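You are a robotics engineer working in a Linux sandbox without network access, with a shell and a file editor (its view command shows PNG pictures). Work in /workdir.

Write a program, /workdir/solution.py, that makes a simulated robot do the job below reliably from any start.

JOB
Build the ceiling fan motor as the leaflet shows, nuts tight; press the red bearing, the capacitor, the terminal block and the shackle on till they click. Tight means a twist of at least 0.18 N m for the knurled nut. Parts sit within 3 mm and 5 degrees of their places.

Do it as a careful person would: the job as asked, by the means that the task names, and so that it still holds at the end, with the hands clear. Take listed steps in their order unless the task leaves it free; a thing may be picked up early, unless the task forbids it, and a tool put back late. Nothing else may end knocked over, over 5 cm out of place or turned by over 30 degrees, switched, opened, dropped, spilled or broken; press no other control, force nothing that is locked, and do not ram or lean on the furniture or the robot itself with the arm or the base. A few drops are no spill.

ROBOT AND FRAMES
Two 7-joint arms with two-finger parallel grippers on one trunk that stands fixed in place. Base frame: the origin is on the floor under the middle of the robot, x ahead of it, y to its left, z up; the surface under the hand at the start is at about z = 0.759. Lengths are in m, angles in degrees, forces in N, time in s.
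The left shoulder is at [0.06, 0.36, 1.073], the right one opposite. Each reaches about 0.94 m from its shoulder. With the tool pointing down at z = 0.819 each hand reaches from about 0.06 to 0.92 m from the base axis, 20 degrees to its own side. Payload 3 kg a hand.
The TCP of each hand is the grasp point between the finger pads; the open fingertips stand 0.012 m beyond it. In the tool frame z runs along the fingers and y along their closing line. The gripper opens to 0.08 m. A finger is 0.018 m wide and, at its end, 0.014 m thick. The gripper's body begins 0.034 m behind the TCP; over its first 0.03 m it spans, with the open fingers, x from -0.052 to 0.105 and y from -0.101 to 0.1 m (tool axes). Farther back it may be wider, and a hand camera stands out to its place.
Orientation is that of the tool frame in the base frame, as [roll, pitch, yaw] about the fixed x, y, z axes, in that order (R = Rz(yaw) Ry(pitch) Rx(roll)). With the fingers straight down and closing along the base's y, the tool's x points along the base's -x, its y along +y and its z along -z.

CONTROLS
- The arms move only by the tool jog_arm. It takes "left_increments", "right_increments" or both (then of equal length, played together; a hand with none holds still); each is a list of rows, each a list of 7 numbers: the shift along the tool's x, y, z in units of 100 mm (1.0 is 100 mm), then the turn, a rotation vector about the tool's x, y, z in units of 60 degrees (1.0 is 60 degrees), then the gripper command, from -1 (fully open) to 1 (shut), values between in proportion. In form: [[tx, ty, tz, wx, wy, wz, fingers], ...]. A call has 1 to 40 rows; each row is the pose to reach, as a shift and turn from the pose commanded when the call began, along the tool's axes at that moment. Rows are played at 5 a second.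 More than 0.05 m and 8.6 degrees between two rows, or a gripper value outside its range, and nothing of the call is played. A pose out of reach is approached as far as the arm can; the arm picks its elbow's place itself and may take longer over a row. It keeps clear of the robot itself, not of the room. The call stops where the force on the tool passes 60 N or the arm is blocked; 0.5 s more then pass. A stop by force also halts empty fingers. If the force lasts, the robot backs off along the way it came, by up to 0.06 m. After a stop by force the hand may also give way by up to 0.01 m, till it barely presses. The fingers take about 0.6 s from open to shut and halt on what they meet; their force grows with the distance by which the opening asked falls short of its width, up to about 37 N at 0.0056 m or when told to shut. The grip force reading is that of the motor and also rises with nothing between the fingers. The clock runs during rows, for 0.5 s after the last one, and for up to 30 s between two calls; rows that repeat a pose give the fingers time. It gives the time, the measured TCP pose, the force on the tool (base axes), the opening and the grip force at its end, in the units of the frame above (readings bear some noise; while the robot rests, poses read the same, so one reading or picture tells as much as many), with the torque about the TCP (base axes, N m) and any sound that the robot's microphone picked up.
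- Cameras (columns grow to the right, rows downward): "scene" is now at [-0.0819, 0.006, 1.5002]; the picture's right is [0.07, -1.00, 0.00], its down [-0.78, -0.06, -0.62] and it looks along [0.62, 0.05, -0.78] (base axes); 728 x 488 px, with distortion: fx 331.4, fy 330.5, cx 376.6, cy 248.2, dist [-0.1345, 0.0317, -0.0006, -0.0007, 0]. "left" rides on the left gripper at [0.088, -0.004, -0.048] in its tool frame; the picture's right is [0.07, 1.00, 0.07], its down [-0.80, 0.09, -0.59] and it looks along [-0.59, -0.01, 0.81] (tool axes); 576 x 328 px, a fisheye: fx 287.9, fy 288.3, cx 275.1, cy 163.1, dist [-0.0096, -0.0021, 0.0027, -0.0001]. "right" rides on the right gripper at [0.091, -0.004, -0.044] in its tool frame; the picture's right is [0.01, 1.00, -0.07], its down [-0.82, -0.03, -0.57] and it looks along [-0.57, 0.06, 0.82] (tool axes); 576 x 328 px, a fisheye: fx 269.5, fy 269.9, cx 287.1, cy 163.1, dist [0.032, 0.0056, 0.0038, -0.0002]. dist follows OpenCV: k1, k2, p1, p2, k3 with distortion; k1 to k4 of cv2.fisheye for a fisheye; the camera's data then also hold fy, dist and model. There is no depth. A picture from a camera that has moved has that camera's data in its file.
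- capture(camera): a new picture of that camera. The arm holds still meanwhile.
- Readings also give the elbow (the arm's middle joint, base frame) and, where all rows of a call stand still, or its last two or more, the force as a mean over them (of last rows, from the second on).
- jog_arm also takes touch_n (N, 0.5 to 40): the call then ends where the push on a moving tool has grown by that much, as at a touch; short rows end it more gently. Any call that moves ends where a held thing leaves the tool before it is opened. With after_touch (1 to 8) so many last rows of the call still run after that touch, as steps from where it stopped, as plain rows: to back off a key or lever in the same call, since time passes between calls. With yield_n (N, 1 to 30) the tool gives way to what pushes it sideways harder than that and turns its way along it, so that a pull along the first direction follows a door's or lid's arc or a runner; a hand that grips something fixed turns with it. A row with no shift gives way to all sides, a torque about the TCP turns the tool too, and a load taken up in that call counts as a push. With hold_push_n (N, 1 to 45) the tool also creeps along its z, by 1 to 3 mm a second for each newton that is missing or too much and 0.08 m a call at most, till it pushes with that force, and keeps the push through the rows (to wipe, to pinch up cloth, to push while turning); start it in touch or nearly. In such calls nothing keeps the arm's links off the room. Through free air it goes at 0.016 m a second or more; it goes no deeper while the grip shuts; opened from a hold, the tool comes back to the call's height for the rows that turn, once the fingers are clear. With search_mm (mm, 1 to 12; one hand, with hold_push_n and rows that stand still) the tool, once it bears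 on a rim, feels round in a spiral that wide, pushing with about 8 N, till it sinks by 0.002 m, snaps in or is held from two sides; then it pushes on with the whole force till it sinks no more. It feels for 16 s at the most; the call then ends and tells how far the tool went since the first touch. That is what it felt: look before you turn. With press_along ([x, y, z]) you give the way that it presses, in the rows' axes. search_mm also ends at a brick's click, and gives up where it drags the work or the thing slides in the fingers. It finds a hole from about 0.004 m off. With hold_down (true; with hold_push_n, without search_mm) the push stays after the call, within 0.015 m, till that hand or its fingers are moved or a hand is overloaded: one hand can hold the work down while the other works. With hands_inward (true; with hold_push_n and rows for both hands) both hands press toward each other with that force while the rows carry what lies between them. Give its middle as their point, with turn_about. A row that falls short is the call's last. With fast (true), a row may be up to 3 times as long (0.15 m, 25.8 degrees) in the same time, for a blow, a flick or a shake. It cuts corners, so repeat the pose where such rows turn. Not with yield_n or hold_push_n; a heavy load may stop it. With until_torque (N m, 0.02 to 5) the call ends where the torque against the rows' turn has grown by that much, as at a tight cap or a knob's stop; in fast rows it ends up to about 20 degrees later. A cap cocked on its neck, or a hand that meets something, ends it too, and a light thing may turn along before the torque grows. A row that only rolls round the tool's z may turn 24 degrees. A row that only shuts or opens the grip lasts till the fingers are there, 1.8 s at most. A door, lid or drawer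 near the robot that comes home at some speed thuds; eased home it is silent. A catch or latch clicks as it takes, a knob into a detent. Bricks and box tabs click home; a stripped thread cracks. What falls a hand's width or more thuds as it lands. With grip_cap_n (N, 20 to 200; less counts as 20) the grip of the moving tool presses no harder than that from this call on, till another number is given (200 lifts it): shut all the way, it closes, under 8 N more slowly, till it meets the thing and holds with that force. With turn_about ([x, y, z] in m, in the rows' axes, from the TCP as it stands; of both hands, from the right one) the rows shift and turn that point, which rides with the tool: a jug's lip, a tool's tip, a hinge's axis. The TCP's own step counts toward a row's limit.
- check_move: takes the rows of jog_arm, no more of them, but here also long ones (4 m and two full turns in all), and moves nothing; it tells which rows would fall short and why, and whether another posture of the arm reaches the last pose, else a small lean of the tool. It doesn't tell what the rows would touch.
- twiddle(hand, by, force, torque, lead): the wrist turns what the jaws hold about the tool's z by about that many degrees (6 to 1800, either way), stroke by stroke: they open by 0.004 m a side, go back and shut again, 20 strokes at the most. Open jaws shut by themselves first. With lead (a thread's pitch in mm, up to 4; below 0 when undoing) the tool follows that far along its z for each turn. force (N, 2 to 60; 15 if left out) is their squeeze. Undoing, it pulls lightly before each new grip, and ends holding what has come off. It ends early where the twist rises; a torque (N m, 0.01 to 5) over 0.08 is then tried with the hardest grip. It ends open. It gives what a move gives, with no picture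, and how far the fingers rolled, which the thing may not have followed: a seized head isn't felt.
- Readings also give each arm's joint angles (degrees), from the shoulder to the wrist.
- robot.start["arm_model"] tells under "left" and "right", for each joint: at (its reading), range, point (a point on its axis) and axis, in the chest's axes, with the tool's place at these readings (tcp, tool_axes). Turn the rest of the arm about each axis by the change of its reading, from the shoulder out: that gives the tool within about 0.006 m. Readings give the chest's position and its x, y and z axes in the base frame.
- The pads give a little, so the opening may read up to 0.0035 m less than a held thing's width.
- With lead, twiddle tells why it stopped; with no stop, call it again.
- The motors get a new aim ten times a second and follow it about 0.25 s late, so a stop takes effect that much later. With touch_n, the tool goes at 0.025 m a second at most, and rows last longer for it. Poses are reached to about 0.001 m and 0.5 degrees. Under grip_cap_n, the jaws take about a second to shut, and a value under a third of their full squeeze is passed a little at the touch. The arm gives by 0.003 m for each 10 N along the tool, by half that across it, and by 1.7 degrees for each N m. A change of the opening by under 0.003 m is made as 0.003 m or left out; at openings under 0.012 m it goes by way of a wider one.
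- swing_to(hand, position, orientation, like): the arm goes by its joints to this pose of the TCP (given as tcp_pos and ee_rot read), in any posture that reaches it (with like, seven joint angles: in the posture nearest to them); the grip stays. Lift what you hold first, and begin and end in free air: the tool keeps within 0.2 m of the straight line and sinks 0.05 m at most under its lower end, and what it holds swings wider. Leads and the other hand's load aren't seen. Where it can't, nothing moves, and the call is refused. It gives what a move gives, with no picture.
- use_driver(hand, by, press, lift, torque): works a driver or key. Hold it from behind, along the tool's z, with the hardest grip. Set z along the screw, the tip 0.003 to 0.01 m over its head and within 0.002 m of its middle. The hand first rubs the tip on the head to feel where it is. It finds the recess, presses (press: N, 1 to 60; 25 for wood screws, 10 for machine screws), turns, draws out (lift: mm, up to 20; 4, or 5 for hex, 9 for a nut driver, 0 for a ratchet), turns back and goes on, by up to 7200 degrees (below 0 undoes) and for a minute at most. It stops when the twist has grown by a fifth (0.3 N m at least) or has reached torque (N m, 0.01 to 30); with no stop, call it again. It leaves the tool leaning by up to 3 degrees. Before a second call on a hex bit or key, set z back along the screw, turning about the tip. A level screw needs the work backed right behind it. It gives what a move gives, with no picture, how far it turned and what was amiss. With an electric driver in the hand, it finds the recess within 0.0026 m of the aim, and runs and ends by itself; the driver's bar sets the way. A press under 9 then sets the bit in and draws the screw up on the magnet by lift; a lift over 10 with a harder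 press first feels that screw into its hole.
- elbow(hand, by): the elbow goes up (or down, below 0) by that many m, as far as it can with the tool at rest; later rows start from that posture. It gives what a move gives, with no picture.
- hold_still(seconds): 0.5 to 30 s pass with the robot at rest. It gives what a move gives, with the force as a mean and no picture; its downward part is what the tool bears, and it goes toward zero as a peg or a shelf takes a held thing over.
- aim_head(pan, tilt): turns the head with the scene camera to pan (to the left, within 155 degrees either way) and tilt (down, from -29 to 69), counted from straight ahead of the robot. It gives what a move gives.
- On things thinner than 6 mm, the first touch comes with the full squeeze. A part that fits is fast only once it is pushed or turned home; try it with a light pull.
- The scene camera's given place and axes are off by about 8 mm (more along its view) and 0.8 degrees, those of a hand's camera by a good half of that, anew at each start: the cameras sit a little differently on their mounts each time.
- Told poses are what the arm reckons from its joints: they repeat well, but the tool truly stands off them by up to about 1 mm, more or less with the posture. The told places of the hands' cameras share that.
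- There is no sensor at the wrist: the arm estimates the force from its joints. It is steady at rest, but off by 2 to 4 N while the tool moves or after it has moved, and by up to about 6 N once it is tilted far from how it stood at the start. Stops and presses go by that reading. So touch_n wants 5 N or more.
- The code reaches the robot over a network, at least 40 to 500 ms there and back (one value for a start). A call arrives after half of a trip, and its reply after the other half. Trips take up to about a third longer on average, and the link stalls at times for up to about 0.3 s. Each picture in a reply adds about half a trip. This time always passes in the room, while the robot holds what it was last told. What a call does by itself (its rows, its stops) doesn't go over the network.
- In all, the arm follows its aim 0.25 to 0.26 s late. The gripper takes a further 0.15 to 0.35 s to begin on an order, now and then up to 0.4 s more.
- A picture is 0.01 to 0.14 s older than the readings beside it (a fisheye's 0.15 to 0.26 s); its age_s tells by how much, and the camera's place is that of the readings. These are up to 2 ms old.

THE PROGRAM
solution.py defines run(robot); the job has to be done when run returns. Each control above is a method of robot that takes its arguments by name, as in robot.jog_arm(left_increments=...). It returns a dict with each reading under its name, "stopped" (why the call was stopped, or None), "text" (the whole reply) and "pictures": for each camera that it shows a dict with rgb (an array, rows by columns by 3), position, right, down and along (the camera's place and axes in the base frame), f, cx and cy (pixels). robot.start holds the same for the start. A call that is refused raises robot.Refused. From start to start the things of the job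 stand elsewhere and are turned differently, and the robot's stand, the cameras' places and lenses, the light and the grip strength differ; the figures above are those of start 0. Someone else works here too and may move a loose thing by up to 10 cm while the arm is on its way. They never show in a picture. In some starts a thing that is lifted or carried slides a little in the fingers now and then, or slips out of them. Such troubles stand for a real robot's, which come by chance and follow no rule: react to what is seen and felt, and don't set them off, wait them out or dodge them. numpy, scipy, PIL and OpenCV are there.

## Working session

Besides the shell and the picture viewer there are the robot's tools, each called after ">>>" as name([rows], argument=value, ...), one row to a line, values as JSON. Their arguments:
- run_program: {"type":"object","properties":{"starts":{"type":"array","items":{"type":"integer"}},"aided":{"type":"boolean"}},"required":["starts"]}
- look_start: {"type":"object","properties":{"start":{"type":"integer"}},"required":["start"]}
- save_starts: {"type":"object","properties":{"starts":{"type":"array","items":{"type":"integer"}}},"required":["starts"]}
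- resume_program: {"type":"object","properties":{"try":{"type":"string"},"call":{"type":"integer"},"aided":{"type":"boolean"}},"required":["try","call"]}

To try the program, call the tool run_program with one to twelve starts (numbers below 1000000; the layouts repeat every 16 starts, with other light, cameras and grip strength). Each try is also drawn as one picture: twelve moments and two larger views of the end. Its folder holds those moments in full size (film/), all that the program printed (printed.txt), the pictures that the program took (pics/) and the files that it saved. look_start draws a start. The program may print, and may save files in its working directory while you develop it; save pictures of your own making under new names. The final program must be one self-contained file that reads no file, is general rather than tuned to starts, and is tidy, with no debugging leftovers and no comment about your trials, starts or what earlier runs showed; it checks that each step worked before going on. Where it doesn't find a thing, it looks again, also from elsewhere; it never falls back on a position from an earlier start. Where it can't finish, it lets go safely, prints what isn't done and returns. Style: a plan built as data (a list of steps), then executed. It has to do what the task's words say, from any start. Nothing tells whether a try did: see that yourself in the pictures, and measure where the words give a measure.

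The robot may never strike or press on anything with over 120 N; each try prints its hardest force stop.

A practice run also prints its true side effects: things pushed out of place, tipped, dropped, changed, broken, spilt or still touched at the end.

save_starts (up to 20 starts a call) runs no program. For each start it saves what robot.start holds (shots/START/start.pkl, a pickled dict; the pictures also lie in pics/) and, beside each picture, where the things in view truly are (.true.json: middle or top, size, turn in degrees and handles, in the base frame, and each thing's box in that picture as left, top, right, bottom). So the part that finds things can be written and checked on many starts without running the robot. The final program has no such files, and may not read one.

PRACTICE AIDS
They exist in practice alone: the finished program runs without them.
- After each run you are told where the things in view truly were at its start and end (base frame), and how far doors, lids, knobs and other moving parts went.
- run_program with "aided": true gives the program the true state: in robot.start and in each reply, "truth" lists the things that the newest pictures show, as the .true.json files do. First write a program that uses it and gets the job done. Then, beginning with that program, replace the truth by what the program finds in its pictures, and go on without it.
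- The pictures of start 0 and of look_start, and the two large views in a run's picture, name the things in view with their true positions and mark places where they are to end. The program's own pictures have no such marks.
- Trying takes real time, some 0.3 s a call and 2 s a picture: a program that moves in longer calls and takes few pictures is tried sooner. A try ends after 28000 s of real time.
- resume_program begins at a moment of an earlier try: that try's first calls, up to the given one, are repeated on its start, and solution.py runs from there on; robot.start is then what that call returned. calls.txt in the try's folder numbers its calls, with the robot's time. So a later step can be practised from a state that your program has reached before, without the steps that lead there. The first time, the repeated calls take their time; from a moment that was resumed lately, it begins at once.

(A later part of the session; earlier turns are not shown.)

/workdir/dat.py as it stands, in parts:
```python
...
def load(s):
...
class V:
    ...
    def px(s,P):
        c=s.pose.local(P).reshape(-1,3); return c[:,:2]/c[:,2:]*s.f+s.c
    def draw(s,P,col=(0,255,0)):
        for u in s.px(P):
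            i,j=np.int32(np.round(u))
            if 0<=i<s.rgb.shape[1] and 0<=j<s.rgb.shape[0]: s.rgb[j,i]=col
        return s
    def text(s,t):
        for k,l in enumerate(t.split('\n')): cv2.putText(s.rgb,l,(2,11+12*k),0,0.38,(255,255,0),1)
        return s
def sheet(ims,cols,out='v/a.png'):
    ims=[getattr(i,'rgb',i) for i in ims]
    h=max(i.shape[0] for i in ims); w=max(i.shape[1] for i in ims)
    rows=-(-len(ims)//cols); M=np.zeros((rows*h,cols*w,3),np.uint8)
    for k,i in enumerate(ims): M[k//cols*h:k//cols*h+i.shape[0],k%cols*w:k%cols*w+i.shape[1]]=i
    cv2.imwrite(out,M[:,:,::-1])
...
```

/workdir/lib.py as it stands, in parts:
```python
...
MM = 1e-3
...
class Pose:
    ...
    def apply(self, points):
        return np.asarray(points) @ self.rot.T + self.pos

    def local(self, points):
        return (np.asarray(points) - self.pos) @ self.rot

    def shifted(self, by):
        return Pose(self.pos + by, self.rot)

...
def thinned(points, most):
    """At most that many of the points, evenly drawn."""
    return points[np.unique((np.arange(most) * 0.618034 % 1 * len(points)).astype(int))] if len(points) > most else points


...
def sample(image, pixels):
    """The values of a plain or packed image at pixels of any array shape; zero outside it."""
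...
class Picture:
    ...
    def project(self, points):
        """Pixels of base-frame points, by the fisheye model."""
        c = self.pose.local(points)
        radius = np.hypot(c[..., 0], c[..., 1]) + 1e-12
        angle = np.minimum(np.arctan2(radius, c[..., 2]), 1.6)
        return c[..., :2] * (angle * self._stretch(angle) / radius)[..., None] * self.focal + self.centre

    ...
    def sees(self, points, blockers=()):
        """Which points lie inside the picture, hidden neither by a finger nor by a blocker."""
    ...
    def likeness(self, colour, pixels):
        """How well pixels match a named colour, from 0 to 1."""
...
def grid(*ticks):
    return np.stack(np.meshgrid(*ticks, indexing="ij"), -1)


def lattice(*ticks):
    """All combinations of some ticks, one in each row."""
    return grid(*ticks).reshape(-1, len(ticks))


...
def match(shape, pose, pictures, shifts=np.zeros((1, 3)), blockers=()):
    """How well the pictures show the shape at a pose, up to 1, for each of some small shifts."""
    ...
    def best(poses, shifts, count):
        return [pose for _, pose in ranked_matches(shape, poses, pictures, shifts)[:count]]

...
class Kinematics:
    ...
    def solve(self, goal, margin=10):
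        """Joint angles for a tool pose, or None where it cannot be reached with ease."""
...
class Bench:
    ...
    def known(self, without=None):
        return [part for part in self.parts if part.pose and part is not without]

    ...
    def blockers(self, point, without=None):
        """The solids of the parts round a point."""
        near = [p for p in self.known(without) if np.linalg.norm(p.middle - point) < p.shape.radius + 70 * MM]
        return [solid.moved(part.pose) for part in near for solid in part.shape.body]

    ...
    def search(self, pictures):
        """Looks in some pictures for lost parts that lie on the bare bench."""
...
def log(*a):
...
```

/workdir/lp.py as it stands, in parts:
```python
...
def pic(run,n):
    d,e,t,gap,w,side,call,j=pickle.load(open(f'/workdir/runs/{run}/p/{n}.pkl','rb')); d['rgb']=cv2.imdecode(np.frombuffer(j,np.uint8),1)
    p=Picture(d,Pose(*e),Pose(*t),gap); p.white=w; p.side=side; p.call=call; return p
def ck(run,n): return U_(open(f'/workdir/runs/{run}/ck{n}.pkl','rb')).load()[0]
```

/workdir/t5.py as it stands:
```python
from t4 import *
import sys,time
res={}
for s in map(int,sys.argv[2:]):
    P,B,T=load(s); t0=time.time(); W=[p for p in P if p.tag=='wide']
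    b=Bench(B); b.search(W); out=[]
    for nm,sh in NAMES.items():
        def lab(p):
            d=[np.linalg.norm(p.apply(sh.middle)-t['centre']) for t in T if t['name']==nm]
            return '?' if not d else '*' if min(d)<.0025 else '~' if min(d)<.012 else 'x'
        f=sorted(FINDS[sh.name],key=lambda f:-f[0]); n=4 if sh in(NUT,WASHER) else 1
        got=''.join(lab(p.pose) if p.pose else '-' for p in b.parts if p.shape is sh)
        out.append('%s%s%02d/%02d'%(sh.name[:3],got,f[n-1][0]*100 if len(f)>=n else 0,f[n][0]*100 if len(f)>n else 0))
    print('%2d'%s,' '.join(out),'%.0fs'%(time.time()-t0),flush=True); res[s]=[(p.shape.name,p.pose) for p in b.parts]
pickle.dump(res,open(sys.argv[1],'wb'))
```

View /workdir/v/a.png

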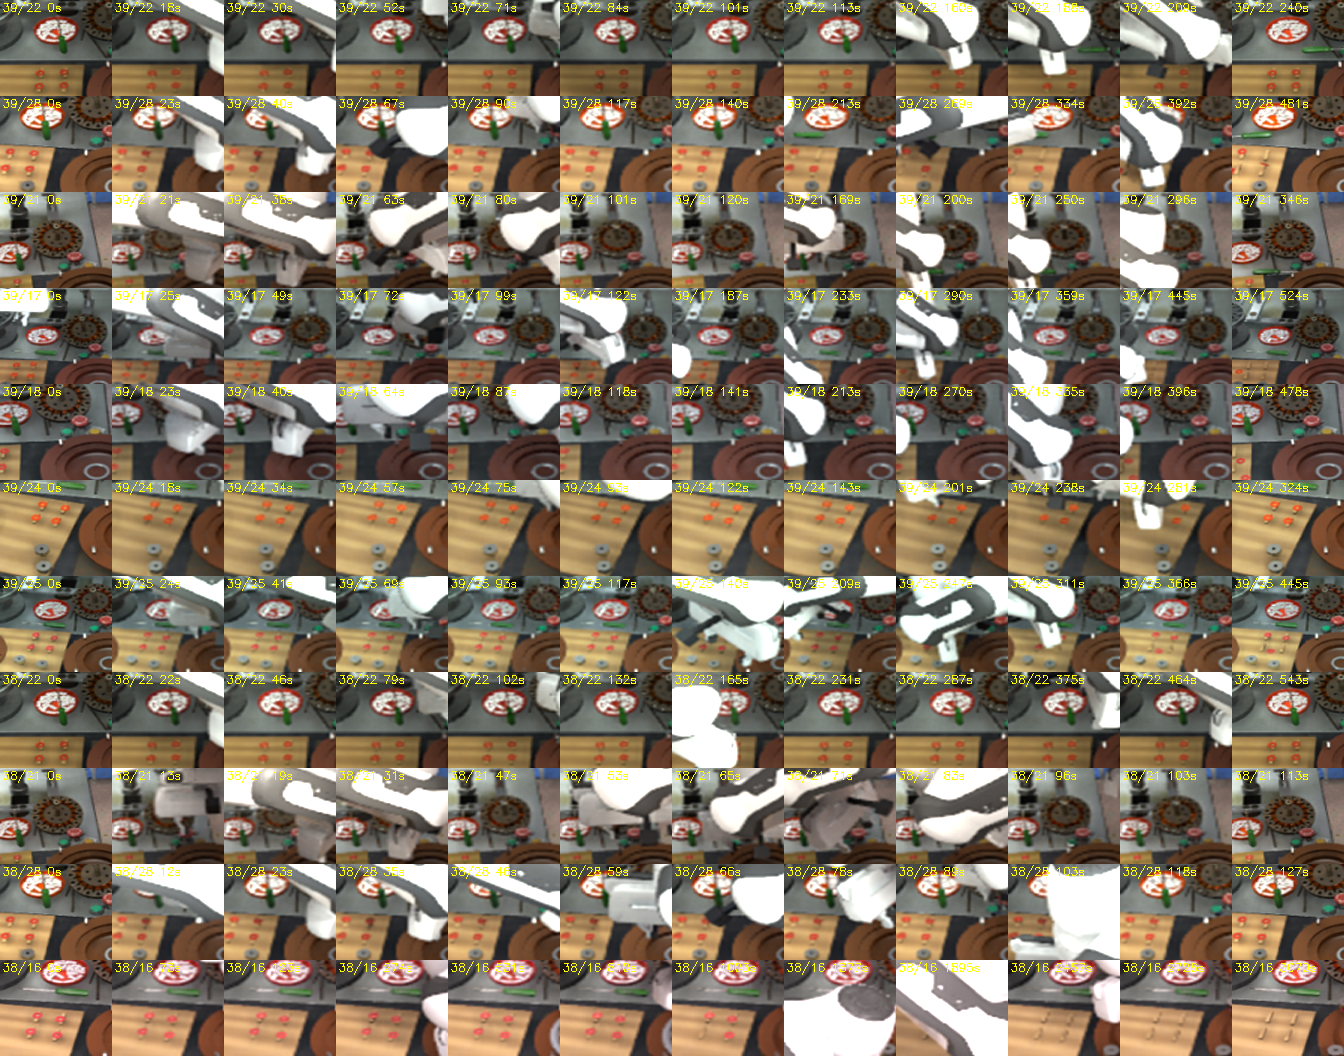

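```bash
cd /workdir; cat lp.py; cat pv.py; cat f.sh; ls runs | grep -E "^00[56]" | tr '\n' ' '; for r in runs/03[6-9]_start*; do [ -f $r/ck1.pkl ] && echo -n "$(basename $r) "; done; echo; sed -n 1,60p src/c_picture.py
```

```text
from dat import *
def pic(run,n):
    d,e,t,gap,w,side,call,j=pickle.load(open(f'/workdir/runs/{run}/p/{n}.pkl','rb')); d['rgb']=cv2.imdecode(np.frombuffer(j,np.uint8),1)
    p=Picture(d,Pose(*e),Pose(*t),gap); p.white=w; p.side=side; p.call=call; return p
def ck(run,n): return U_(open(f'/workdir/runs/{run}/ck{n}.pkl','rb')).load()[0]
# pv.py run cols n1 n2 ...   whole pictures
from lp import *
import sys
sheet([cv2.putText(pic(sys.argv[1],int(n)).rgb.copy(),n,(5,20),0,.6,(255,255,0),1) for n in sys.argv[3:]],int(sys.argv[2]))
cd /workdir; ./build.sh; export OMP_NUM_THREADS=1; (python t5.py v0.pkl 0 1 2 3 4 5 6 7 > v/o0.txt 2>&1 &  python t5.py v1.pkl 8 9 10 11 12 13 14 15 > v/o1.txt 2>&1; wait); cat v/o0.txt v/o1.txt
005_start0 005_start1 005_start2 005_start3 006_start10 006_start11 006_start12 006_start13 006_start14 006_start15 006_start4 006_start5 006_start6 006_start7 006_start8 006_start9 036_start1 036_start15 036_start4 036_start5 036_start7 036_start9 037_start1 037_start10 037_start11 037_start15 037_start2 037_start3 037_start4 037_start5 037_start6 037_start7 037_start8 037_start9 038_start16 038_start17 038_start18 038_start19 038_start22 038_start23 038_start24 038_start25 038_start30 
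# ------------------------------------------------------------------------- pictures

# Hue and its half-width, then the rise and fall of saturation and of relative brightness.
ANY = (-2, -1, 98, 99)
COLOURS = {
    "red": (0, 26, (0.25, 0.4, 2, 3), ANY),
    "brown": (8, 28, (0.2, 0.35, 2, 3), ANY),
    "copper": (25, 24, (0.55, 0.7, 2, 3), ANY),
    "yellow": (45, 32, (0.48, 0.62, 2, 3), ANY),
    "brass": (35, 60, (0.12, 0.25, 2, 3), ANY),
    "green": (135, 80, (0.15, 0.3, 2, 3), ANY),
    "blue": (222, 50, (0.15, 0.3, 2, 3), ANY),
    "white": (0, 999, (-2, -1, 0.16, 0.3), (0.7, 1.1, 98, 99)),
    "grey": (0, 999, (-2, -1, 0.12, 0.25), (0.45, 0.85, 98, 99)),
    "black": (0, 999, (-2, -1, 0.35, 0.6), (-2, -1, 0.5, 0.8)),
}


def packed(shares):
    """An image of values from 0 to 1, in a byte each."""
    return np.uint8(np.clip(shares, 0, 1) * 255 + 0.5)


def sample(image, pixels):
    """The values of a plain or packed image at pixels of any array shape; zero outside it."""
    flat = np.asarray(pixels, np.float32).reshape(-1, 2)
    padded = np.resize(flat, (len(flat) // 256 + 1, 256, 2))
    values = cv2.remap(image, padded, None, cv2.INTER_LINEAR).reshape(-1, *image.shape[2:])
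    values = values[:len(flat)].reshape(*np.shape(pixels)[:-1], *image.shape[2:])
    return values / np.float32(255) if image.dtype == np.uint8 else values


class Picture:
    """A hand camera's picture, with the camera's and the tool's pose."""

    def __init__(self, data, mount_error, tool, gap):
        self.rgb = np.ascontiguousarray(data["rgb"], dtype=np.uint8)
        axes = np.column_stack([data["right"], data["down"], data["along"]])
        self.told = Pose(data["position"], Rotation.from_matrix(axes).as_matrix())
        self.pose = self.told @ mount_error
        self.focal = np.array([data["f"], data.get("fy", data["f"])])
        self.centre = np.array([data["cx"], data["cy"]])
        self.dist = np.asarray(data["dist"], float)
        self.tool = tool
        self._likeness = {}
        self.fingers = [s.moved(tool) for s in finger_solids(gap)]
        face = grid([9.5 * MM], np.outer((-1, 1), gap / 2 + np.array([14, 16]) * MM).ravel(), np.array([-14, -12]) * MM)
        face = self.project(tool.apply(face.reshape(-1, 3)))
        self.finger_tint = unit(np.median(sample(self.rgb, face), axis=0) + 0.004)
        self.white = self.finger_tint

    def in_frame(self, frame):
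        """The same picture, with another frame in place of the base frame."""
        twin, back = copy.copy(self), frame.inverse()
        twin.pose, twin.fingers = back @ self.pose, [finger.moved(back) for finger in self.fingers]
        return twin

    def _stretch(self, angle):
        a, k = angle * angle, self.dist
        return 1 + a * (k[0] + a * (k[1] + a * (k[2] + a * k[3])))
```

```bash
cd /workdir; cat dat.py | head -40; cat > t47.py <<'E'
from lp import *
import glob,os
runs={}
for r in sorted(glob.glob('runs/03[5-9]_start*')):
    c=[n for n in (1,22,23) if os.path.exists(f'{r}/ck{n}.pkl')]
    if c: runs[int(r.split('start')[1])%16]=(r[5:],c[0])
print(sorted(runs))
ims=[]
for L in sorted(runs):
    r,c=runs[L]; b=ck(r,c).bench
    pt=b.frame.apply(np.array([165,150,40])*MM); best=None
    for n in range(3,33):
        try: p=pic(r,n)
        except: break
        u=p.project(pt); 
        d=np.abs((u-p.centre)/(288,164)).max()
        if best is None or d<best[0]: best=(d,n,p,u)
    d,n,p,u=best; u=np.clip(u,(110,90),(576-110,328-90)).astype(int)
    im=cv2.resize(p.rgb[u[1]-90:u[1]+90,u[0]-110:u[0]+110],None,fx=1.5,fy=1.5)
    ims.append(cv2.putText(im,f'L{L} {r} p{n}',(3,14),0,.5,(255,255,0),1))
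sheet(ims,4)
E
python t47.py
```

```text
import pickle,numpy as np,cv2
from lib import *
def load(s):
    d=pickle.load(open(f'data/s{s}.pkl','rb')); P=[]
    for p in d['pics']:
        q=Picture(p['data'],Pose(*d['err'][p['side']]),Pose(*p['tool']),p['gap']); q.tag=p['tag']; q.side=p['side']; P.append(q)
    for side in ('left','right'):
        w=np.median([p.finger_tint for p in P if p.side==side],0)
        for p in P:
            if p.side==side: p.white=np.float32(w)
    return P,Pose(*pickle.load(open('data/B.pkl','rb'))[s]),list(d['truth'].values())
class V:
    def __init__(s,p,pt,half,n,gain=1):
        o=p.pose.pos; a=np.array(pt)-o; d=np.linalg.norm(a); a/=d
        r=unit(np.cross(a,Z)) if a[2]>-0.97 else unit(np.cross(a,X)); dn=np.cross(a,r); s.f=n/2*d/half; s.c=n/2-.5; s.pose=Pose(o,np.c_[r,dn,a])
        u,v=np.meshgrid(np.arange(n),np.arange(n))
        uv=p.project(o+a+((u-s.c)/s.f)[...,None]*r+((v-s.c)/s.f)[...,None]*dn).astype(np.float32)
        s.rgb=cv2.remap(p.rgb,uv[...,0],uv[...,1],cv2.INTER_CUBIC)
        if gain!=1: s.rgb=np.uint8(255*(s.rgb/255.)**(1/gain))
    def px(s,P):
        c=s.pose.local(P).reshape(-1,3); return c[:,:2]/c[:,2:]*s.f+s.c
    def draw(s,P,col=(0,255,0)):
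        for u in s.px(P):
            i,j=np.int32(np.round(u))
            if 0<=i<s.rgb.shape[1] and 0<=j<s.rgb.shape[0]: s.rgb[j,i]=col
        return s
    def text(s,t):
        for k,l in enumerate(t.split('\n')): cv2.putText(s.rgb,l,(2,11+12*k),0,0.38,(255,255,0),1)
        return s
def sheet(ims,cols,out='v/a.png'):
    ims=[getattr(i,'rgb',i) for i in ims]
    h=max(i.shape[0] for i in ims); w=max(i.shape[1] for i in ims)
    rows=-(-len(ims)//cols); M=np.zeros((rows*h,cols*w,3),np.uint8)
    for k,i in enumerate(ims): M[k//cols*h:k//cols*h+i.shape[0],k%cols*w:k%cols*w+i.shape[1]]=i
    cv2.imwrite(out,M[:,:,::-1])
def ortho(p,B,x0,x1,y0,y1,z,res):
    A,C=np.meshgrid(np.arange(x1,x0,-res),np.arange(y1,y0,-res),indexing='ij')
    uv=p.project(B.apply(np.stack([A,C,A*0+z],-1))).astype(np.float32)
    return cv2.remap(p.rgb,uv[...,0],uv[...,1],cv2.INTER_CUBIC)
[0, 1, 2, 3, 4, 5, 6, 7, 8, 9, 10, 11, 12, 14, 15]
```

View /workdir/v/a.png

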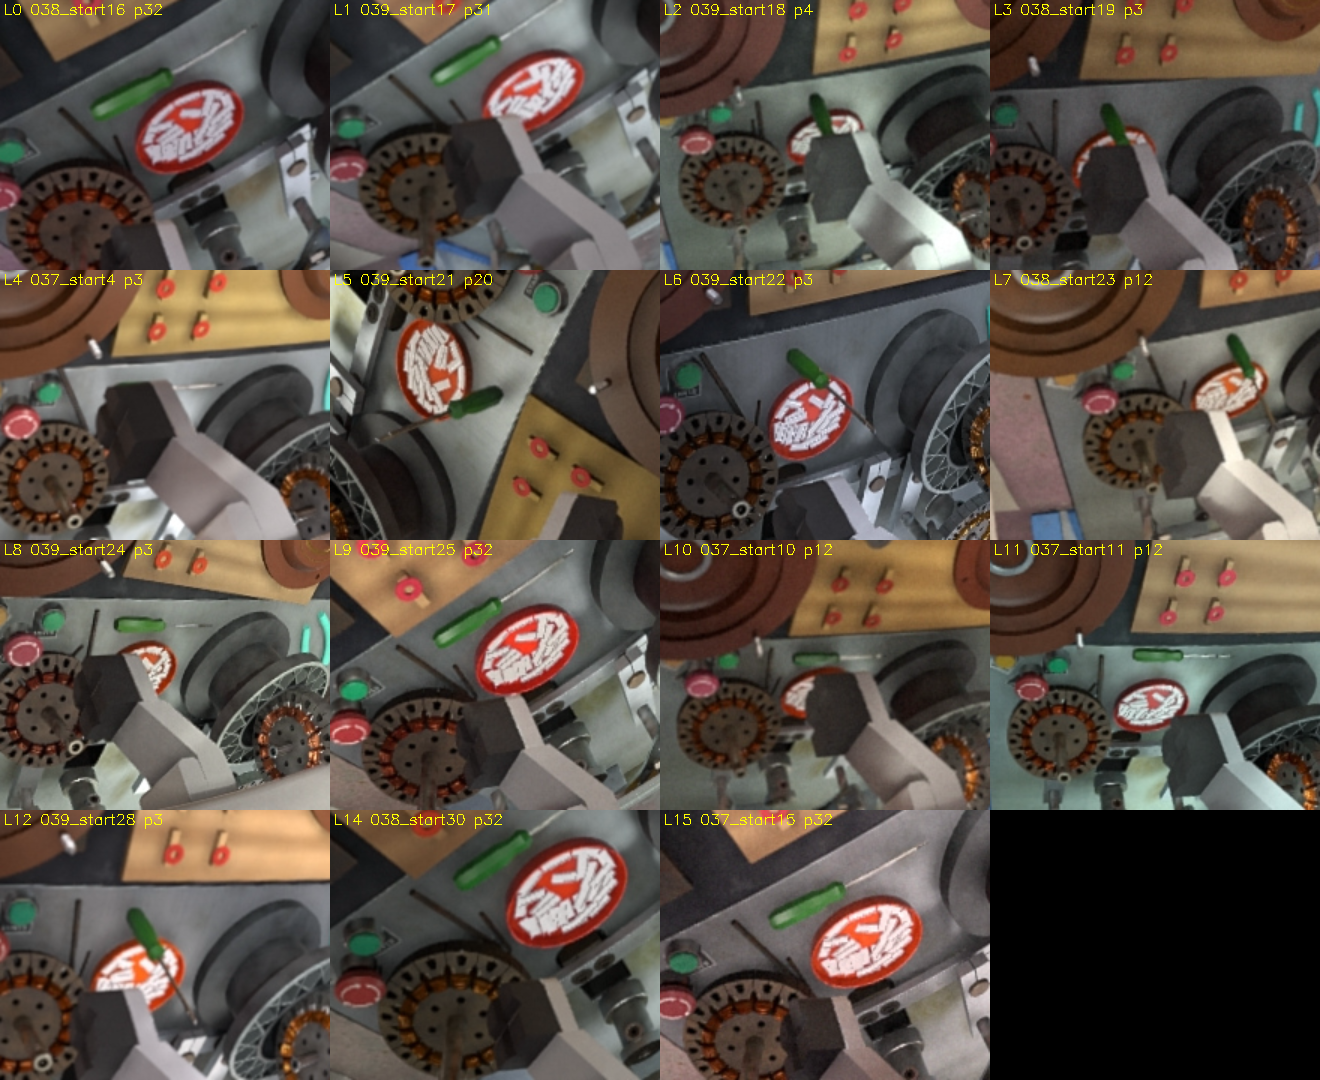

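```bash
cd /workdir; cat > t48.py <<'E'
from lp import *
ims=[]
for r,c in (('039_start18',22),('038_start19',1),('039_start21',22),('039_start22',22),('038_start23',1),('039_start28',22)):
    b=ck(r,c).bench; P=[pic(r,n) for n in range(4,33)]
    sh=ck(r,c)
    for p in P: p.pose=p.told@[a for a in sh.arms if a.side==p.side][0].mount_error
    G=grid(np.arange(125,200,1.),np.arange(110,200,1.),np.arange(-60,50,2.))*MM
    W=b.frame.apply(G); tot=0; cnt=0
    for p in P:
        if not p.sees(b.frame.apply(np.array([[160,150,0.]])*MM),[]).all(): continue
        tot=tot+sample(p.likeness('green'),p.project(W)); cnt+=1
    m=tot/cnt>0.8*(tot/cnt).max(); g=G[m]*1000
    print(r,cnt,g.mean(0).round(1),g[:,2].min(),g[:,2].max())
    if r in('039_start21','039_start28'):
        xy=g.mean(0)[:2]
        k=0
        for p in P[::-1]:
            pts=b.frame.apply(np.array([[*xy,z] for z in range(-40,121,20)])*MM)
            if p.sees(pts,[]).all() and k<3:
                k+=1; v=V(p,pts[4],0.13,440)
                for u in v.px(pts): cv2.circle(v.rgb,tuple(np.int32(u)),2,(255,0,255),-1)
                ims.append(v.text(r))
sheet(ims,3)
E
python t48.py
```

```text
Traceback (most recent call last):
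  File "/workdir/t48.py", line 11, in <module>
    tot=tot+sample(p.likeness('green'),p.project(W)); cnt+=1
                   ~~~~~~~~~~^^^^^^^^^
TypeError: Picture.likeness() missing 1 required positional argument: 'pixels'
```

View /workdir/v/a.png

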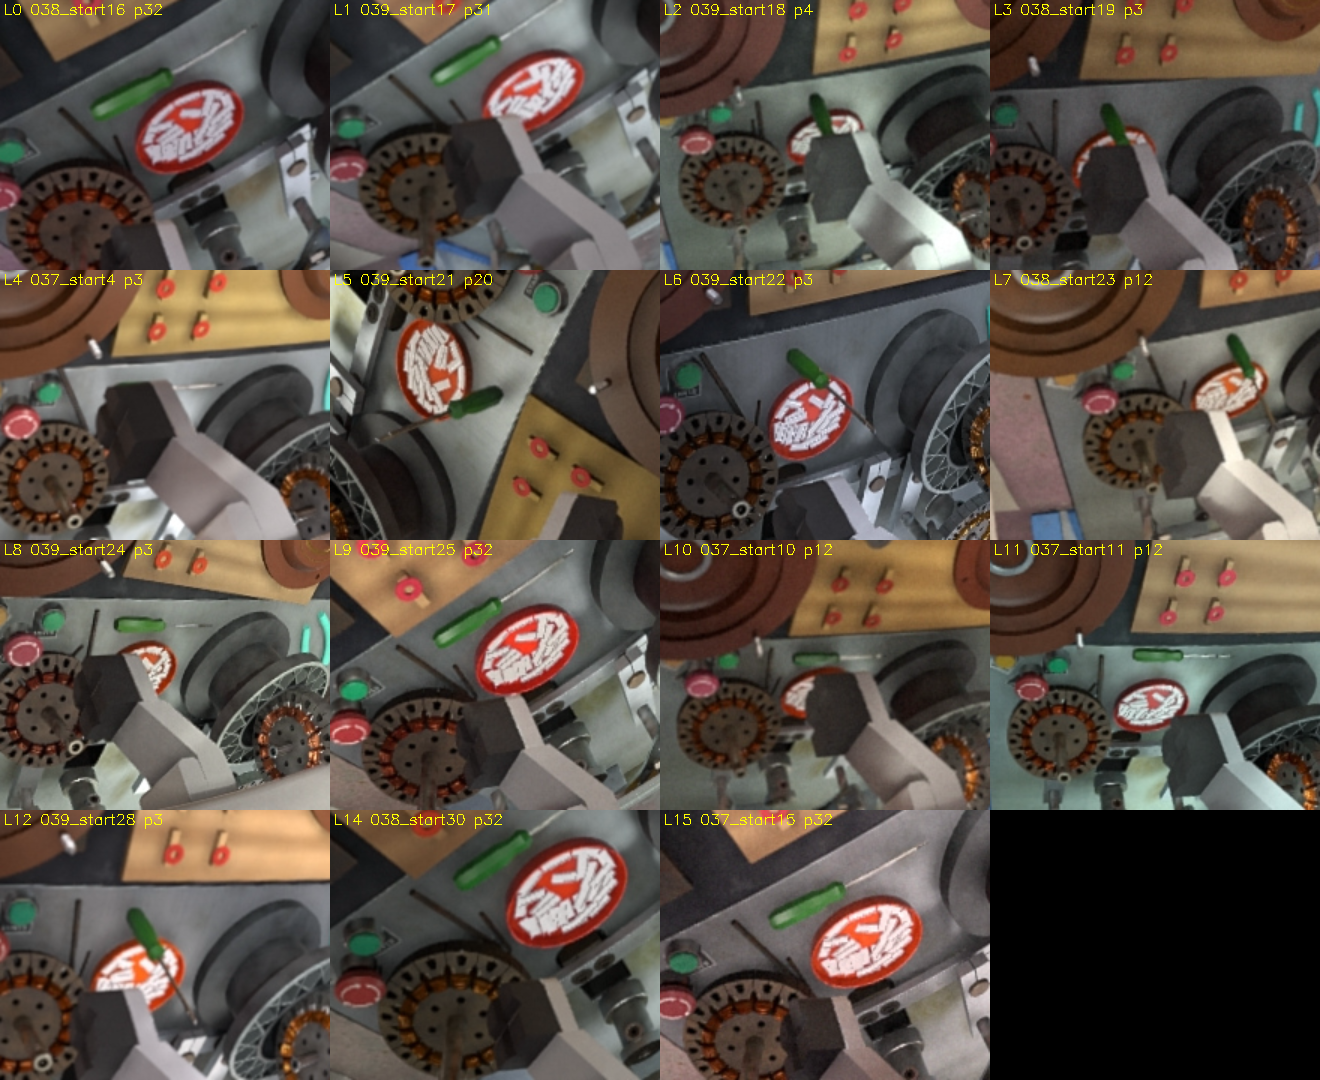

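```bash
cd /workdir; sed -i "s/sample(p.likeness('green'),p.project(W))/p.likeness('green',p.project(W))/" t48.py; python t48.py && echo ok
```

```text
039_start18 9 [160.  159.4 -19.7] -50.0 12.0
038_start19 11 [182.6 131.2 -22.5] -52.00000000000001 10.0
039_start21 11 [160.  158.8 -18.6] -50.0 14.0
039_start22 12 [160.1 160.  -21.8] -54.0 12.0
038_start23 13 [127.8 113.9 -41.9] -50.0 -32.0
039_start28 8 [160.1 159.2 -20.6] -52.00000000000001 14.0
ok
```

View /workdir/v/a.png

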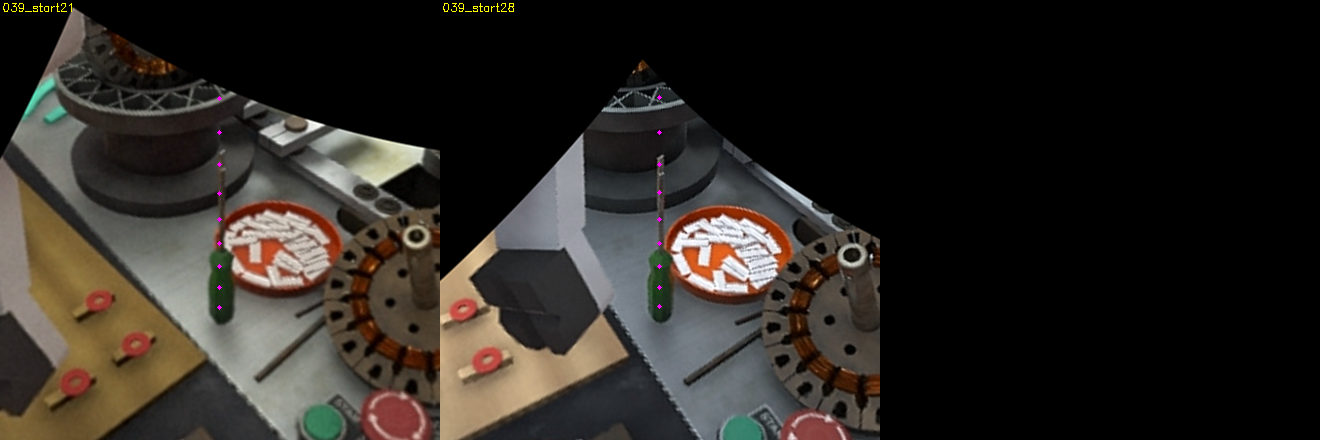

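```bash
cd /workdir; cat > t49.py <<'E'
from lp import *
r='039_start21'; sh=ck(r,22); b=sh.bench; P={n:pic(r,n) for n in range(3,34)}
for p in P.values(): p.pose=p.told@[a for a in sh.arms if a.side==p.side][0].mount_error
ims=[]
for n,p in P.items():
    pts=b.frame.apply(np.array([[230,55,60],[230,260,20]])*MM)
    s=p.sees(pts,[])
    if s.any(): print(n,s,(b.frame.local(p.pose.pos)*1000).round())
# plane sweep
xs,ys=np.arange(330,110,-1.5),np.arange(480,-110,-1.5); A,C=np.meshgrid(xs,ys,indexing='ij')
zs=np.arange(-52,130,3.); cost=[];cols=[]
Q=[p for p in P.values() if p.side=='left']
for z in zs:
    W=b.frame.apply(np.stack([A,C,A*0+z],-1)*MM); S=[];M=[]
    for p in Q:
        m=p.sees(W.reshape(-1,3),[]).reshape(A.shape)
        if m.any(): S.append(sample(p.rgb,p.project(W))); M.append(m)
    S=np.array(S);M=np.array(M,np.float32); n=M.sum(0)
    g=S.mean(-1); g=np.array([(a-cv2.GaussianBlur(a,(0,0),3)) for a in g]); g/=np.sqrt(np.array([cv2.GaussianBlur(a*a,(0,0),3) for a in g])+1e-4)
    t=(g*M).sum(0); c=(t*t-(g*g*M).sum(0))/np.maximum(n*(n-1),6)
    cost.append(cv2.GaussianBlur(c,(0,0),2.5)); cols.append((S*M[...,None]).sum(0)/np.maximum(n,1)[...,None])
cost=np.array(cost); k=cost.argmax(0); H=zs[k]; ok=cost.max(0)>0.4
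im=cv2.applyColorMap(np.uint8((H+52)/182*255),cv2.COLORMAP_JET)[:,:,::-1]*ok[...,None]
col=np.uint8(np.take_along_axis(np.array(cols),k[None,...,None],0)[0]*255)
im=cv2.resize(np.vstack([im,col]),None,fx=3,fy=3,interpolation=0).copy()
for i in range(5,len(xs),12):
    for j in range(5,len(ys),12):
        if ok[i,j]: cv2.putText(im,'%d'%H[i,j],(3*j-10,3*i+4),0,.35,(255,255,255),1)
for j in range(0,len(ys),20): cv2.putText(im,'%d'%ys[j],(3*j,im.shape[0]-3),0,.4,(255,255,0),1)
for i in range(0,len(xs),20): cv2.putText(im,'%d'%xs[i],(0,3*(i+len(xs))+4),0,.4,(255,255,0),1)
sheet([im],1)
E
time python t49.py
```

```text
3 [False  True] [-201.   50.  285.]
4 [False  True] [-201.  172.  287.]
5 [ True False] [-187.  -17.  236.]
9 [ True False] [-35.  33. 205.]
13 [ True False] [-166.   19.  254.]
15 [ True False] [-52.  92. 162.]
18 [False  True] [ 23. -95. 154.]
20 [ True  True] [  6. -38. 259.]
21 [False  True] [-197. -191.  132.]
33 [False  True] [-91. 191. 163.]
real	0m38.222s
user	0m38.029s
sys	0m0.356s
```

View /workdir/v/a.png

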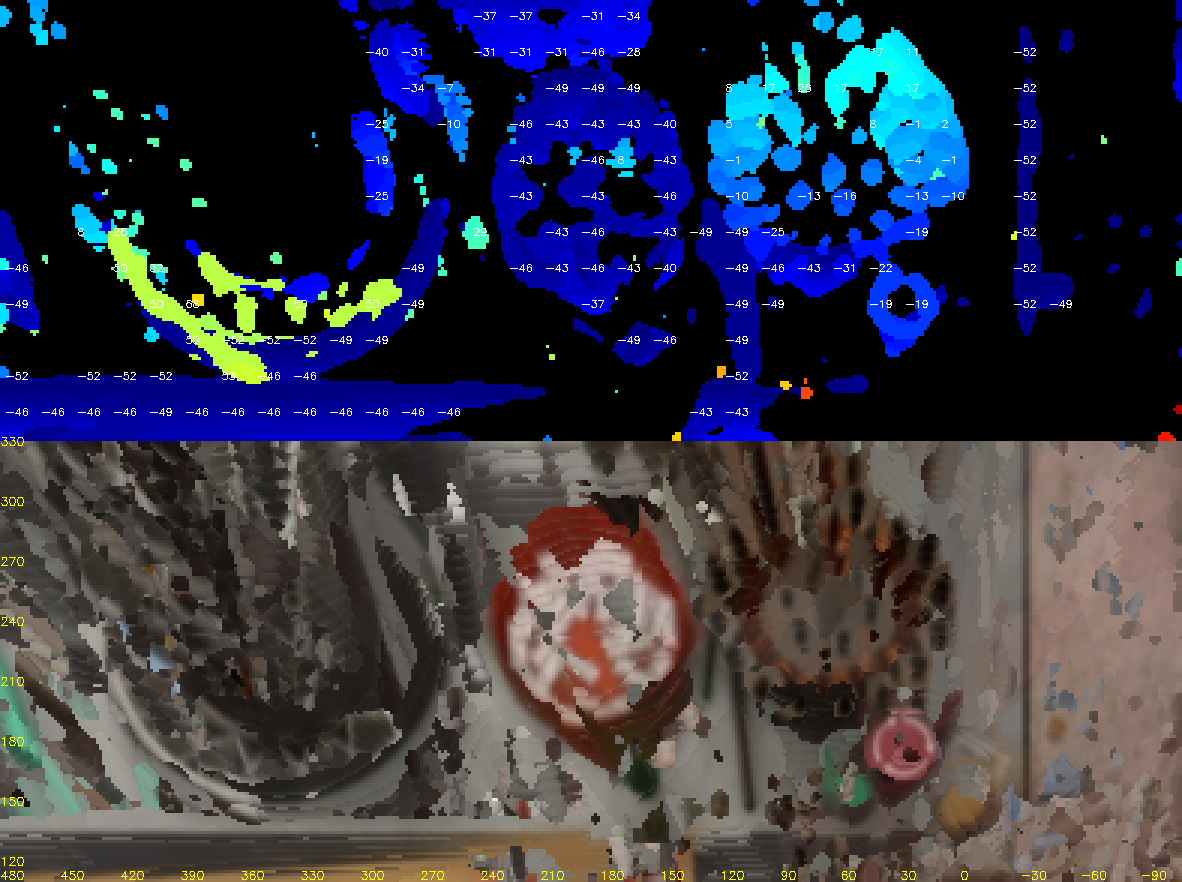

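```bash
cd /workdir; cat > t50.py <<'E'
from lp import *
F={"bowl":((136,600),(258,442),58),"head":((165,600),(285,420),220),"head2":((230,600),(200,450),220),"shaft":((200,260),(50,86),88),"pusher":((148,172),(147,172),92)}
def boxes(proj,b,im,k=1):
    for xs,ys,top in F.values():
        x0,x1=xs[0],min(xs[1],xs[0]+80)
        L=[((x0,ys[0],top),(x0,ys[1],top))]+[((x0,y,top),(x1,y,top)) for y in ys]+[((x0,y,top),(x0,y,-50)) for y in ys]
        for a,c in L:
            for u in proj(b.frame.apply(np.linspace(a,c,40)*MM)): 
                if np.isfinite(u).all() and abs(u).max()<3000: cv2.circle(im,tuple(np.int32(u*k)),0,(0,255,255),-1)
    return im
ims=[]
r='039_start21'; sh=ck(r,22); b=sh.bench
for n in (20,21,18):
    p=pic(r,n); p.pose=p.told@[a for a in sh.arms if a.side==p.side][0].mount_error
    ims.append(boxes(p.project,b,p.rgb.copy()))
for s,r,c in ((21,'039_start21',22),(16,'038_start16',1),(17,'039_start17',22)):
    b=ck(r,c).bench; d=pickle.load(open(f'shots/{s}/start.pkl','rb'))['pictures']['scene']
    R=np.array([d['right'],d['down'],d['along']]); K=np.array([[d['f'],0,d['cx']],[0,d['fy'],d['cy']],[0,0,1]])
    pr=lambda W: cv2.projectPoints((W-d['position'])@R.T,np.zeros(3),np.zeros(3),K,np.array(d['dist'],float))[0][:,0]
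    im=boxes(pr,b,cv2.resize(d['rgb'],None,fx=2,fy=2),2); u=np.int32(2*pr(b.frame.apply(np.array([[200,250,60.]])*MM))[0])
    ims.append(im[max(0,u[1]-190):,max(0,u[0]-288):][:328,:576])
sheet(ims,3)
E
python t50.py
```

```text
(no output)
```

View /workdir/v/a.png

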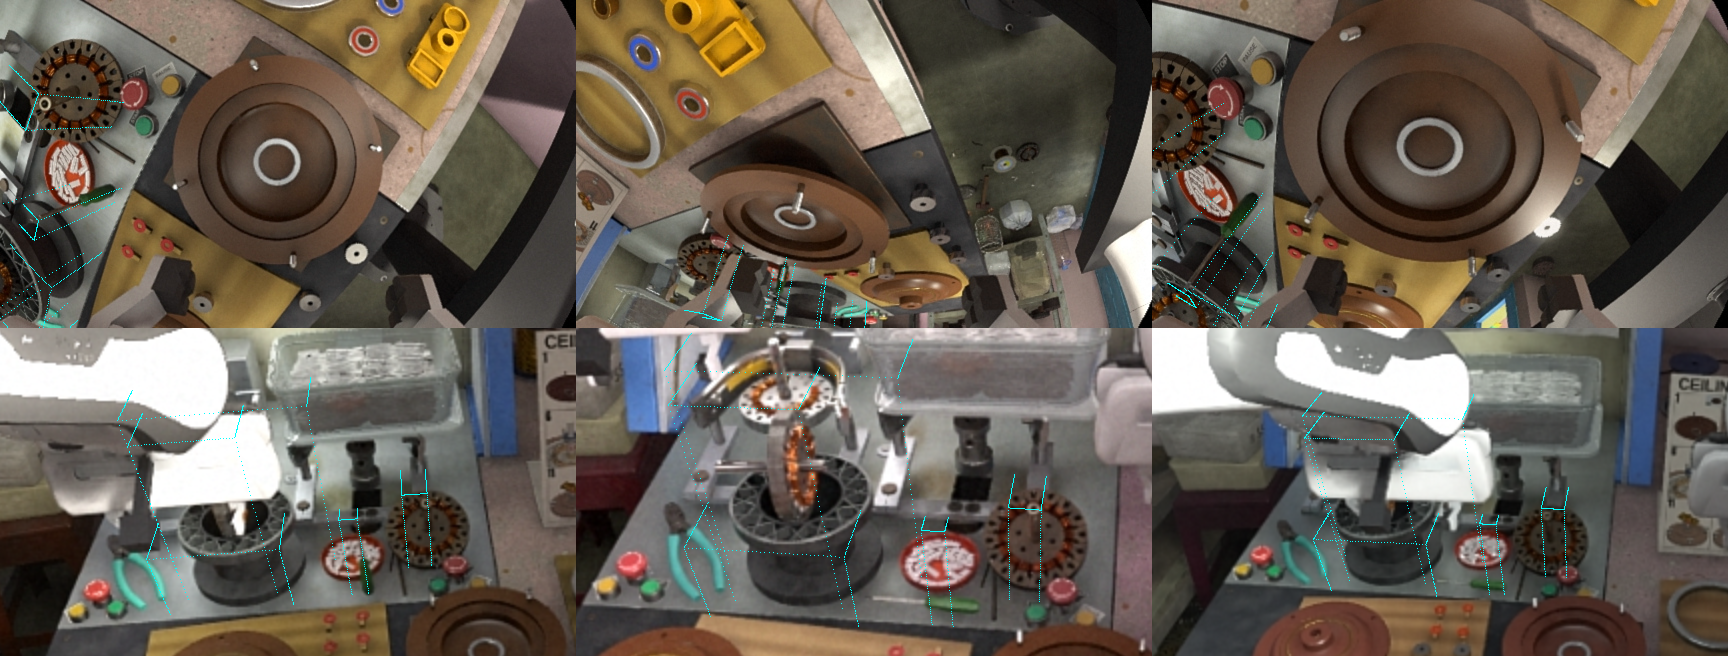

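```bash
cd /workdir; grep -E "nut" runs/039_start17/log.txt | sed 's/np.float64//g; s/  */ /g' | cut -c1-190 | head -24; sed -n '/^ 204 /,/^ 221 /p' runs/039_start28/log.txt | sed 's/  */ /g' | cut -c1-200; grep -hE "missing" runs/03[789]*/log.txt | awk '{print $5,$6}' | sed 's/\[.*//' | sort | uniq -c
```

```text
 105 126 p32 found nut (456.2 183.5 773.9) tilt 8.50 [0.52, 0.49, 0.65, 0.78, 0.12, 0.16, 0.13, 0.18, 0.21]
 105 126 p32 found nut (518.3 202.5 783.5) tilt 8.84 [0.52, 0.49, 0.65, 0.78, 0.12, 0.16, 0.13, 0.18, 0.21]
 105 126 p32 found nut (581.6 273.9 783.4) tilt 0.00 [0.52, 0.49, 0.65, 0.78, 0.12, 0.16, 0.13, 0.18, 0.21]
 105 126 p32 found nut (582.8 214.8 783.9) tilt 0.00 [0.52, 0.49, 0.65, 0.78, 0.12, 0.16, 0.13, 0.18, 0.21]
 206 286 p49 missing nut [(0.16662227593330844)]
 204 326 p50 examine washer 0.79 (502.7 286.8 777.3) tilt 0.00 yaw 1.36 change (0.2 0.2 -0.2)
 204 326 p50 plan washer left cost 6.31 pitch 15.00 open 35.00 yaws -330.71 -80.00 tilts 15.00 15.00 rise 0.55
 204 326 p50 TRIAL flat pitch 15 light tilt 0.00 TRUE d[-0.7, 0.2, -0.3] yaw 180.0 tilt 0 z [0.776, 0.778]
 208 334 p51 hover 0.71 (-0.1 0.0 0.0) 1.65 (-0.5 -0.1 0.0)
 210 339 p51 down (0.1 -0.3 -0.5) (-0.1 0.3 6.6) None
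 211 342 p51 shut (-0.3 -0.2 -0.5) (2.3 -0.2 0.6) 15.70 16.50
 211 342 p51 gripped True 15.70 18.00 (-0.3 -0.2 -0.5)
 216 349 p53 in hand 0.74 (0.0 0.0 0.0) 0.00 0.74
 219 353 p53 RESULT failed flat pitch 15 light the left arm did not get through (None)
 229 368 p55 examine washer 0.73 (526.4 231.8 785.3) tilt 0.00 yaw -4.44 change (-0.0 -0.1 -0.0)
 229 368 p55 missing nut [np.float64(0.16290552142953582)]
 229 368 p55 found washer (496.3 285.7 777.3) tilt 0.00 [0.79, 0.69, 0.73, 0.72, 0.76, 0.69]
 229 368 p55 TRIAL no plan 5
 235 378 p57 examine washer 0.75 (465.9 241.5 781.7) tilt 32.11 yaw 5.83 change (-0.0 -0.2 -3.4)
 235 378 p57 found nut (400.4 250.1 787.8) tilt 0.00 [0.41, 0.11, 0.54, 0.63, 0.43, 0.63]
 235 378 p57 TRIAL no plan 6
 242 389 p59 examine washer 0.71 (477.1 182.2 785.3) tilt 0.00 yaw -4.52 change (1.1 -1.8 0.0)
 242 389 p59 plan washer left cost 0.32 pitch 0.00 open 35.00 yaws -70.71 -70.00 tilts 0.00 0.00 rise 0.00
 242 389 p59 TRIAL stick h 1.0 hard tilt 0.00 TRUE d[-0.1, -0.2, -0.3] yaw 177.0 tilt 0 z [0.784, 0.786]
 245 392 p60 hover 0.60 (-0.1 0.0 0.0) -1.89 (-0.2 0.1 0.0)
 247 395 p60 down (-0.5 0.5 -0.1) (0.2 -0.5 2.6) None
 248 398 p60 shut (-0.5 0.5 -0.1) (0.2 -0.6 2.6) 16.10 16.20
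 249 400 p60 gripped True 15.40 18.00 (-0.5 0.5 -0.1)
 254 404 p62 in hand 0.84 (0.0 0.0 0.0) 0.00 0.84
 258 410 p62 stopped stopped in row 5 (left hand): the force on the tool changed by as much as was asked; the commanded pose now lies on the row's line, as far along as the tool got (490.4 181.7 797.0
 258 410 p62 lower 7 (-0.1 -0.2 9.8) F (0.6 -0.5 1.1) 
 261 414 p62 RESULT ok stick h 1.0 hard 15.40
 268 423 p64 examine washer 0.76 (496.0 286.2 777.3) tilt 0.00 yaw -6.70 change (-0.3 0.4 -0.0)
 268 423 p64 missing washer [np.float64(0.040747571050422746), np.float64(0.0743581953988749)]
 268 423 p64 plan washer left cost 0.01 pitch 0.00 open 35.00 yaws -30.71 -30.00 tilts 0.00 0.00 rise 0.00
 268 423 p64 TRIAL flat pitch 0 light tilt 0.00 TRUE d[0.0, -0.2, -0.3] yaw 78.0 tilt 0 z [0.776, 0.778]
 271 429 p65 hover 0.65 (0.1 -0.0 0.0) -3.04 (0.4 -0.1 0.0)
 274 435 p65 stopped stopped in row 13 (left hand): the force on the tool changed by as much as was asked; the commanded pose now lies on the row's line, as far along as the tool got (495.8 285.9 788.
 274 435 p65 down (-0.3 -0.2 -0.5) (1.7 0.9 1.6) touch
 275 438 p65 shut (-0.4 -0.3 -0.5) (1.6 0.8 0.8) 16.10 16.70
 275 438 p65 gripped True 16.10 18.00 (-0.4 -0.3 -0.5)
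 280 442 p67 in hand 0.74 (0.0 0.0 0.0) 0.00 0.74
 284 450 p67 stopped stopped in row 11 (left hand): the force on the tool changed by as much as was asked; the commanded pose now lies on the row's line, as far along as the tool got (502.1 286.1 788.
 284 450 p67 lower 7 (0.2 -0.2 1.8) F (2.1 1.9 1.7) 
 287 454 p67 RESULT ok flat pitch 0 light 16.10
 295 467 p69 examine washer 0.72 (526.6 231.9 785.3) tilt 0.00 yaw -3.72 change (0.1 0.1 -0.0)
 295 467 p69 missing nut [np.float64(0.16002256445435106)]
 295 467 p69 found washer (489.2 180.7 782.1) tilt 40.37 [0.72, 0.75, 0.72, 0.27, 0.27, 0.78]
 295 467 p69 TRIAL no plan 9
 295 467 p69 ==== done 23 see that the carrier is still straight q [[-1, -10, 0, 139, 0, 52, -1], [16, 10, 0, 141, 0, 28, -44]]
 303 480 p69 END [('lower housing', [428.6, 12.1, 830.6])]
      1 blue bearing
      1 capacitor 
      2 collar 
     15 nut 
      8 washer 
```

```bash
cd /workdir; grep -E "^(21[1-9]|22[0-3]) " runs/039_start28/calls.txt | tr '\n' ';'; grep -hE "missing" runs/03[789]*/log.txt | sed 's/np.float64(\(......\)[0-9]*)/\1/g' | awk '{$1=$2=$3=$4=""; printf "%s;", $0}' | sed 's/  */ /g'; python - <<'E'
from lp import *
r='039_start28'; sh=ck(r,22); a=sh.arms[1]
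for n in (52,53):
    p=pic(r,n); print(p.call,p.tool.pos.round(3),a.kinematics.solve(p.tool,-20).round(), a.kinematics.solve(p.tool.shifted(-0.038*Z),-20).round())
print(a.kinematics.limits.tolist())
E
grep -h "did not get through" runs/03[5-9]*/log.txt | cut -c1-170
```

```text
211 341.9 s jog_arm;212 342.1 s capture;213 343.9 s jog_arm;214 344.3 s check_move;215 348.7 s jog_arm;216 349.0 s capture;217 350.8 s jog_arm;218 351.1 s check_move;219 352.9 s jog_arm;220 354.9 s jog_arm;221 356.6 s jog_arm;222 356.9 s check_move;223 360.1 s jog_arm; collar [np.float64(0.0)]; nut [0.1252]; nut [0.0951]; nut [0.0048, 0.0014]; nut [0.0860]; blue bearing [0.0101, 0.0030]; nut [0.0269]; capacitor [0.0082]; collar [0.1444]; washer [0.0172, 0.0338]; washer [0.0213, 0.0225]; nut [0.0444, 0.0048]; nut [0.0999]; nut [0.0281]; nut [0.1666]; washer [0.0885, 0.0596]; washer [0.0599, 0.0438]; washer [0.0766, 0.0689]; washer [0.0168]; nut [0.1523]; nut [0.0822]; washer [0.0439, 0.0431]; nut [0.0181]; nut [0.1501]; nut [0.1629]; washer [0.0407, 0.0743]; nut [0.1600];212 [0.506 0.289 0.79 ] [  3.  20.   0. 144. -68.   9. 101.] [  2.  27.   0. 139. -83.   8. 115.]
216 [0.5   0.283 0.84 ] [  10.   10.    0.  148.   41.   22. -108.] [  12.   17.    0.  145.   51.   18. -116.]
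[[-164.0, 164.0], [-99.0, 99.0], [-164.0, 164.0], [6.0, 174.0], [-164.0, 164.0], [-33.0, 179.0], [-209.0, 119.0]]
 343  594 p70 TROUBLE slide on the blue bearing the right arm did not get through (stopped in row 9 (right hand): the force on the tool passed its limit at 83 N (the read
 179  316 p48 TROUBLE lay in the rotor ring the right arm did not get through (stopped in row 4 (right hand): the held thing left the tool; the commanded pose is now the 
 300  502 p69 TROUBLE slide on the blue bearing the right arm did not get through (stopped in row 9 (right hand): the held thing left the tool; the commanded pose is now 
 384  665 p79 TROUBLE slide on the blue bearing the right arm did not get through (stopped in row 9 (right hand): the held thing left the tool; the commanded pose is now 
 423  681 p77 TROUBLE slide on the blue bearing the right arm did not get through (stopped in row 7 (right hand): the force on the tool passed its limit at 72 N (the read
 556  842 p121 TROUBLE press on the terminal block the right arm did not get through (stopped in row 14 (right hand): the held thing left the tool; the commanded pose is 
 503  796 p104 TROUBLE slide on the carrier the right arm did not get through (stopped in row 6 (right hand): the held thing left the tool; the commanded pose is now the 
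 384  567 p87 TROUBLE slide on the collar the right arm did not get through (stopped in row 14 (right hand): the held thing left the tool; the commanded pose is now the m
 483  712 p110 TROUBLE press on the terminal block the right arm did not get through (stopped in row 11 (right hand): the held thing left the tool; the commanded pose is 
 189  356 p48 TROUBLE lay in the rotor ring the right arm did not get through (stopped in row 7 (right hand): the held thing left the tool; the commanded pose is now the 
 212  310 p56 TROUBLE lay in the rotor ring the right arm did not get through (stopped in row 11 (right hand): the held thing left the tool; the commanded pose is now the
 219  353 p53 RESULT failed flat pitch 15 light the left arm did not get through (None)
```

```bash
cd /workdir; cat > t51.py <<'E'
from lp import *
import glob,re,os
ims=[]
for f in sorted(glob.glob('runs/03[789]*/log.txt')):
    r=f.split('/')[1]; last=None
    for l in open(f):
        m=re.search(r'==== done (\d+)',l)
        if m: last=int(m[1])
        m=re.search(r' p(\d+) missing (nut|collar|capacitor) \[[^,]*\]',l)
        if m and last:
            n=int(m[1]); b=ck(r,last).bench; t=np.arange(-4,5)*MM; best=None
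            for part in b.known():
                if part.shape.name!=m[2] or part.seat: continue
                bl=b.blockers(part.middle,part); skin=part.pose.apply(thinned(part.shape.skin,60))
                for k in (n-1,n):
                    p=pic(r,k)
                    if np.linalg.norm(p.pose.pos-part.middle)<.3 and p.sees(skin,bl).mean()>.85:
                        s=match(part.shape,part.pose,[p],lattice(t,t,[0]),bl).max()
                        if best is None or s<best[0]: best=(s,p,part)
            if best:
                s,p,part=best; ims.append(V(p,part.middle,.04,220).draw(part.pose.apply(thinned(part.shape.skin,150))).text('%s p%d %.2f\ntilt %.0f z %.0f'%(r,n,s,part.pose.tilt,b.frame.local(part.pose.pos)[2]*1000)))
sheet(ims,6)
E
python t51.py
```

```text
(no output)
```

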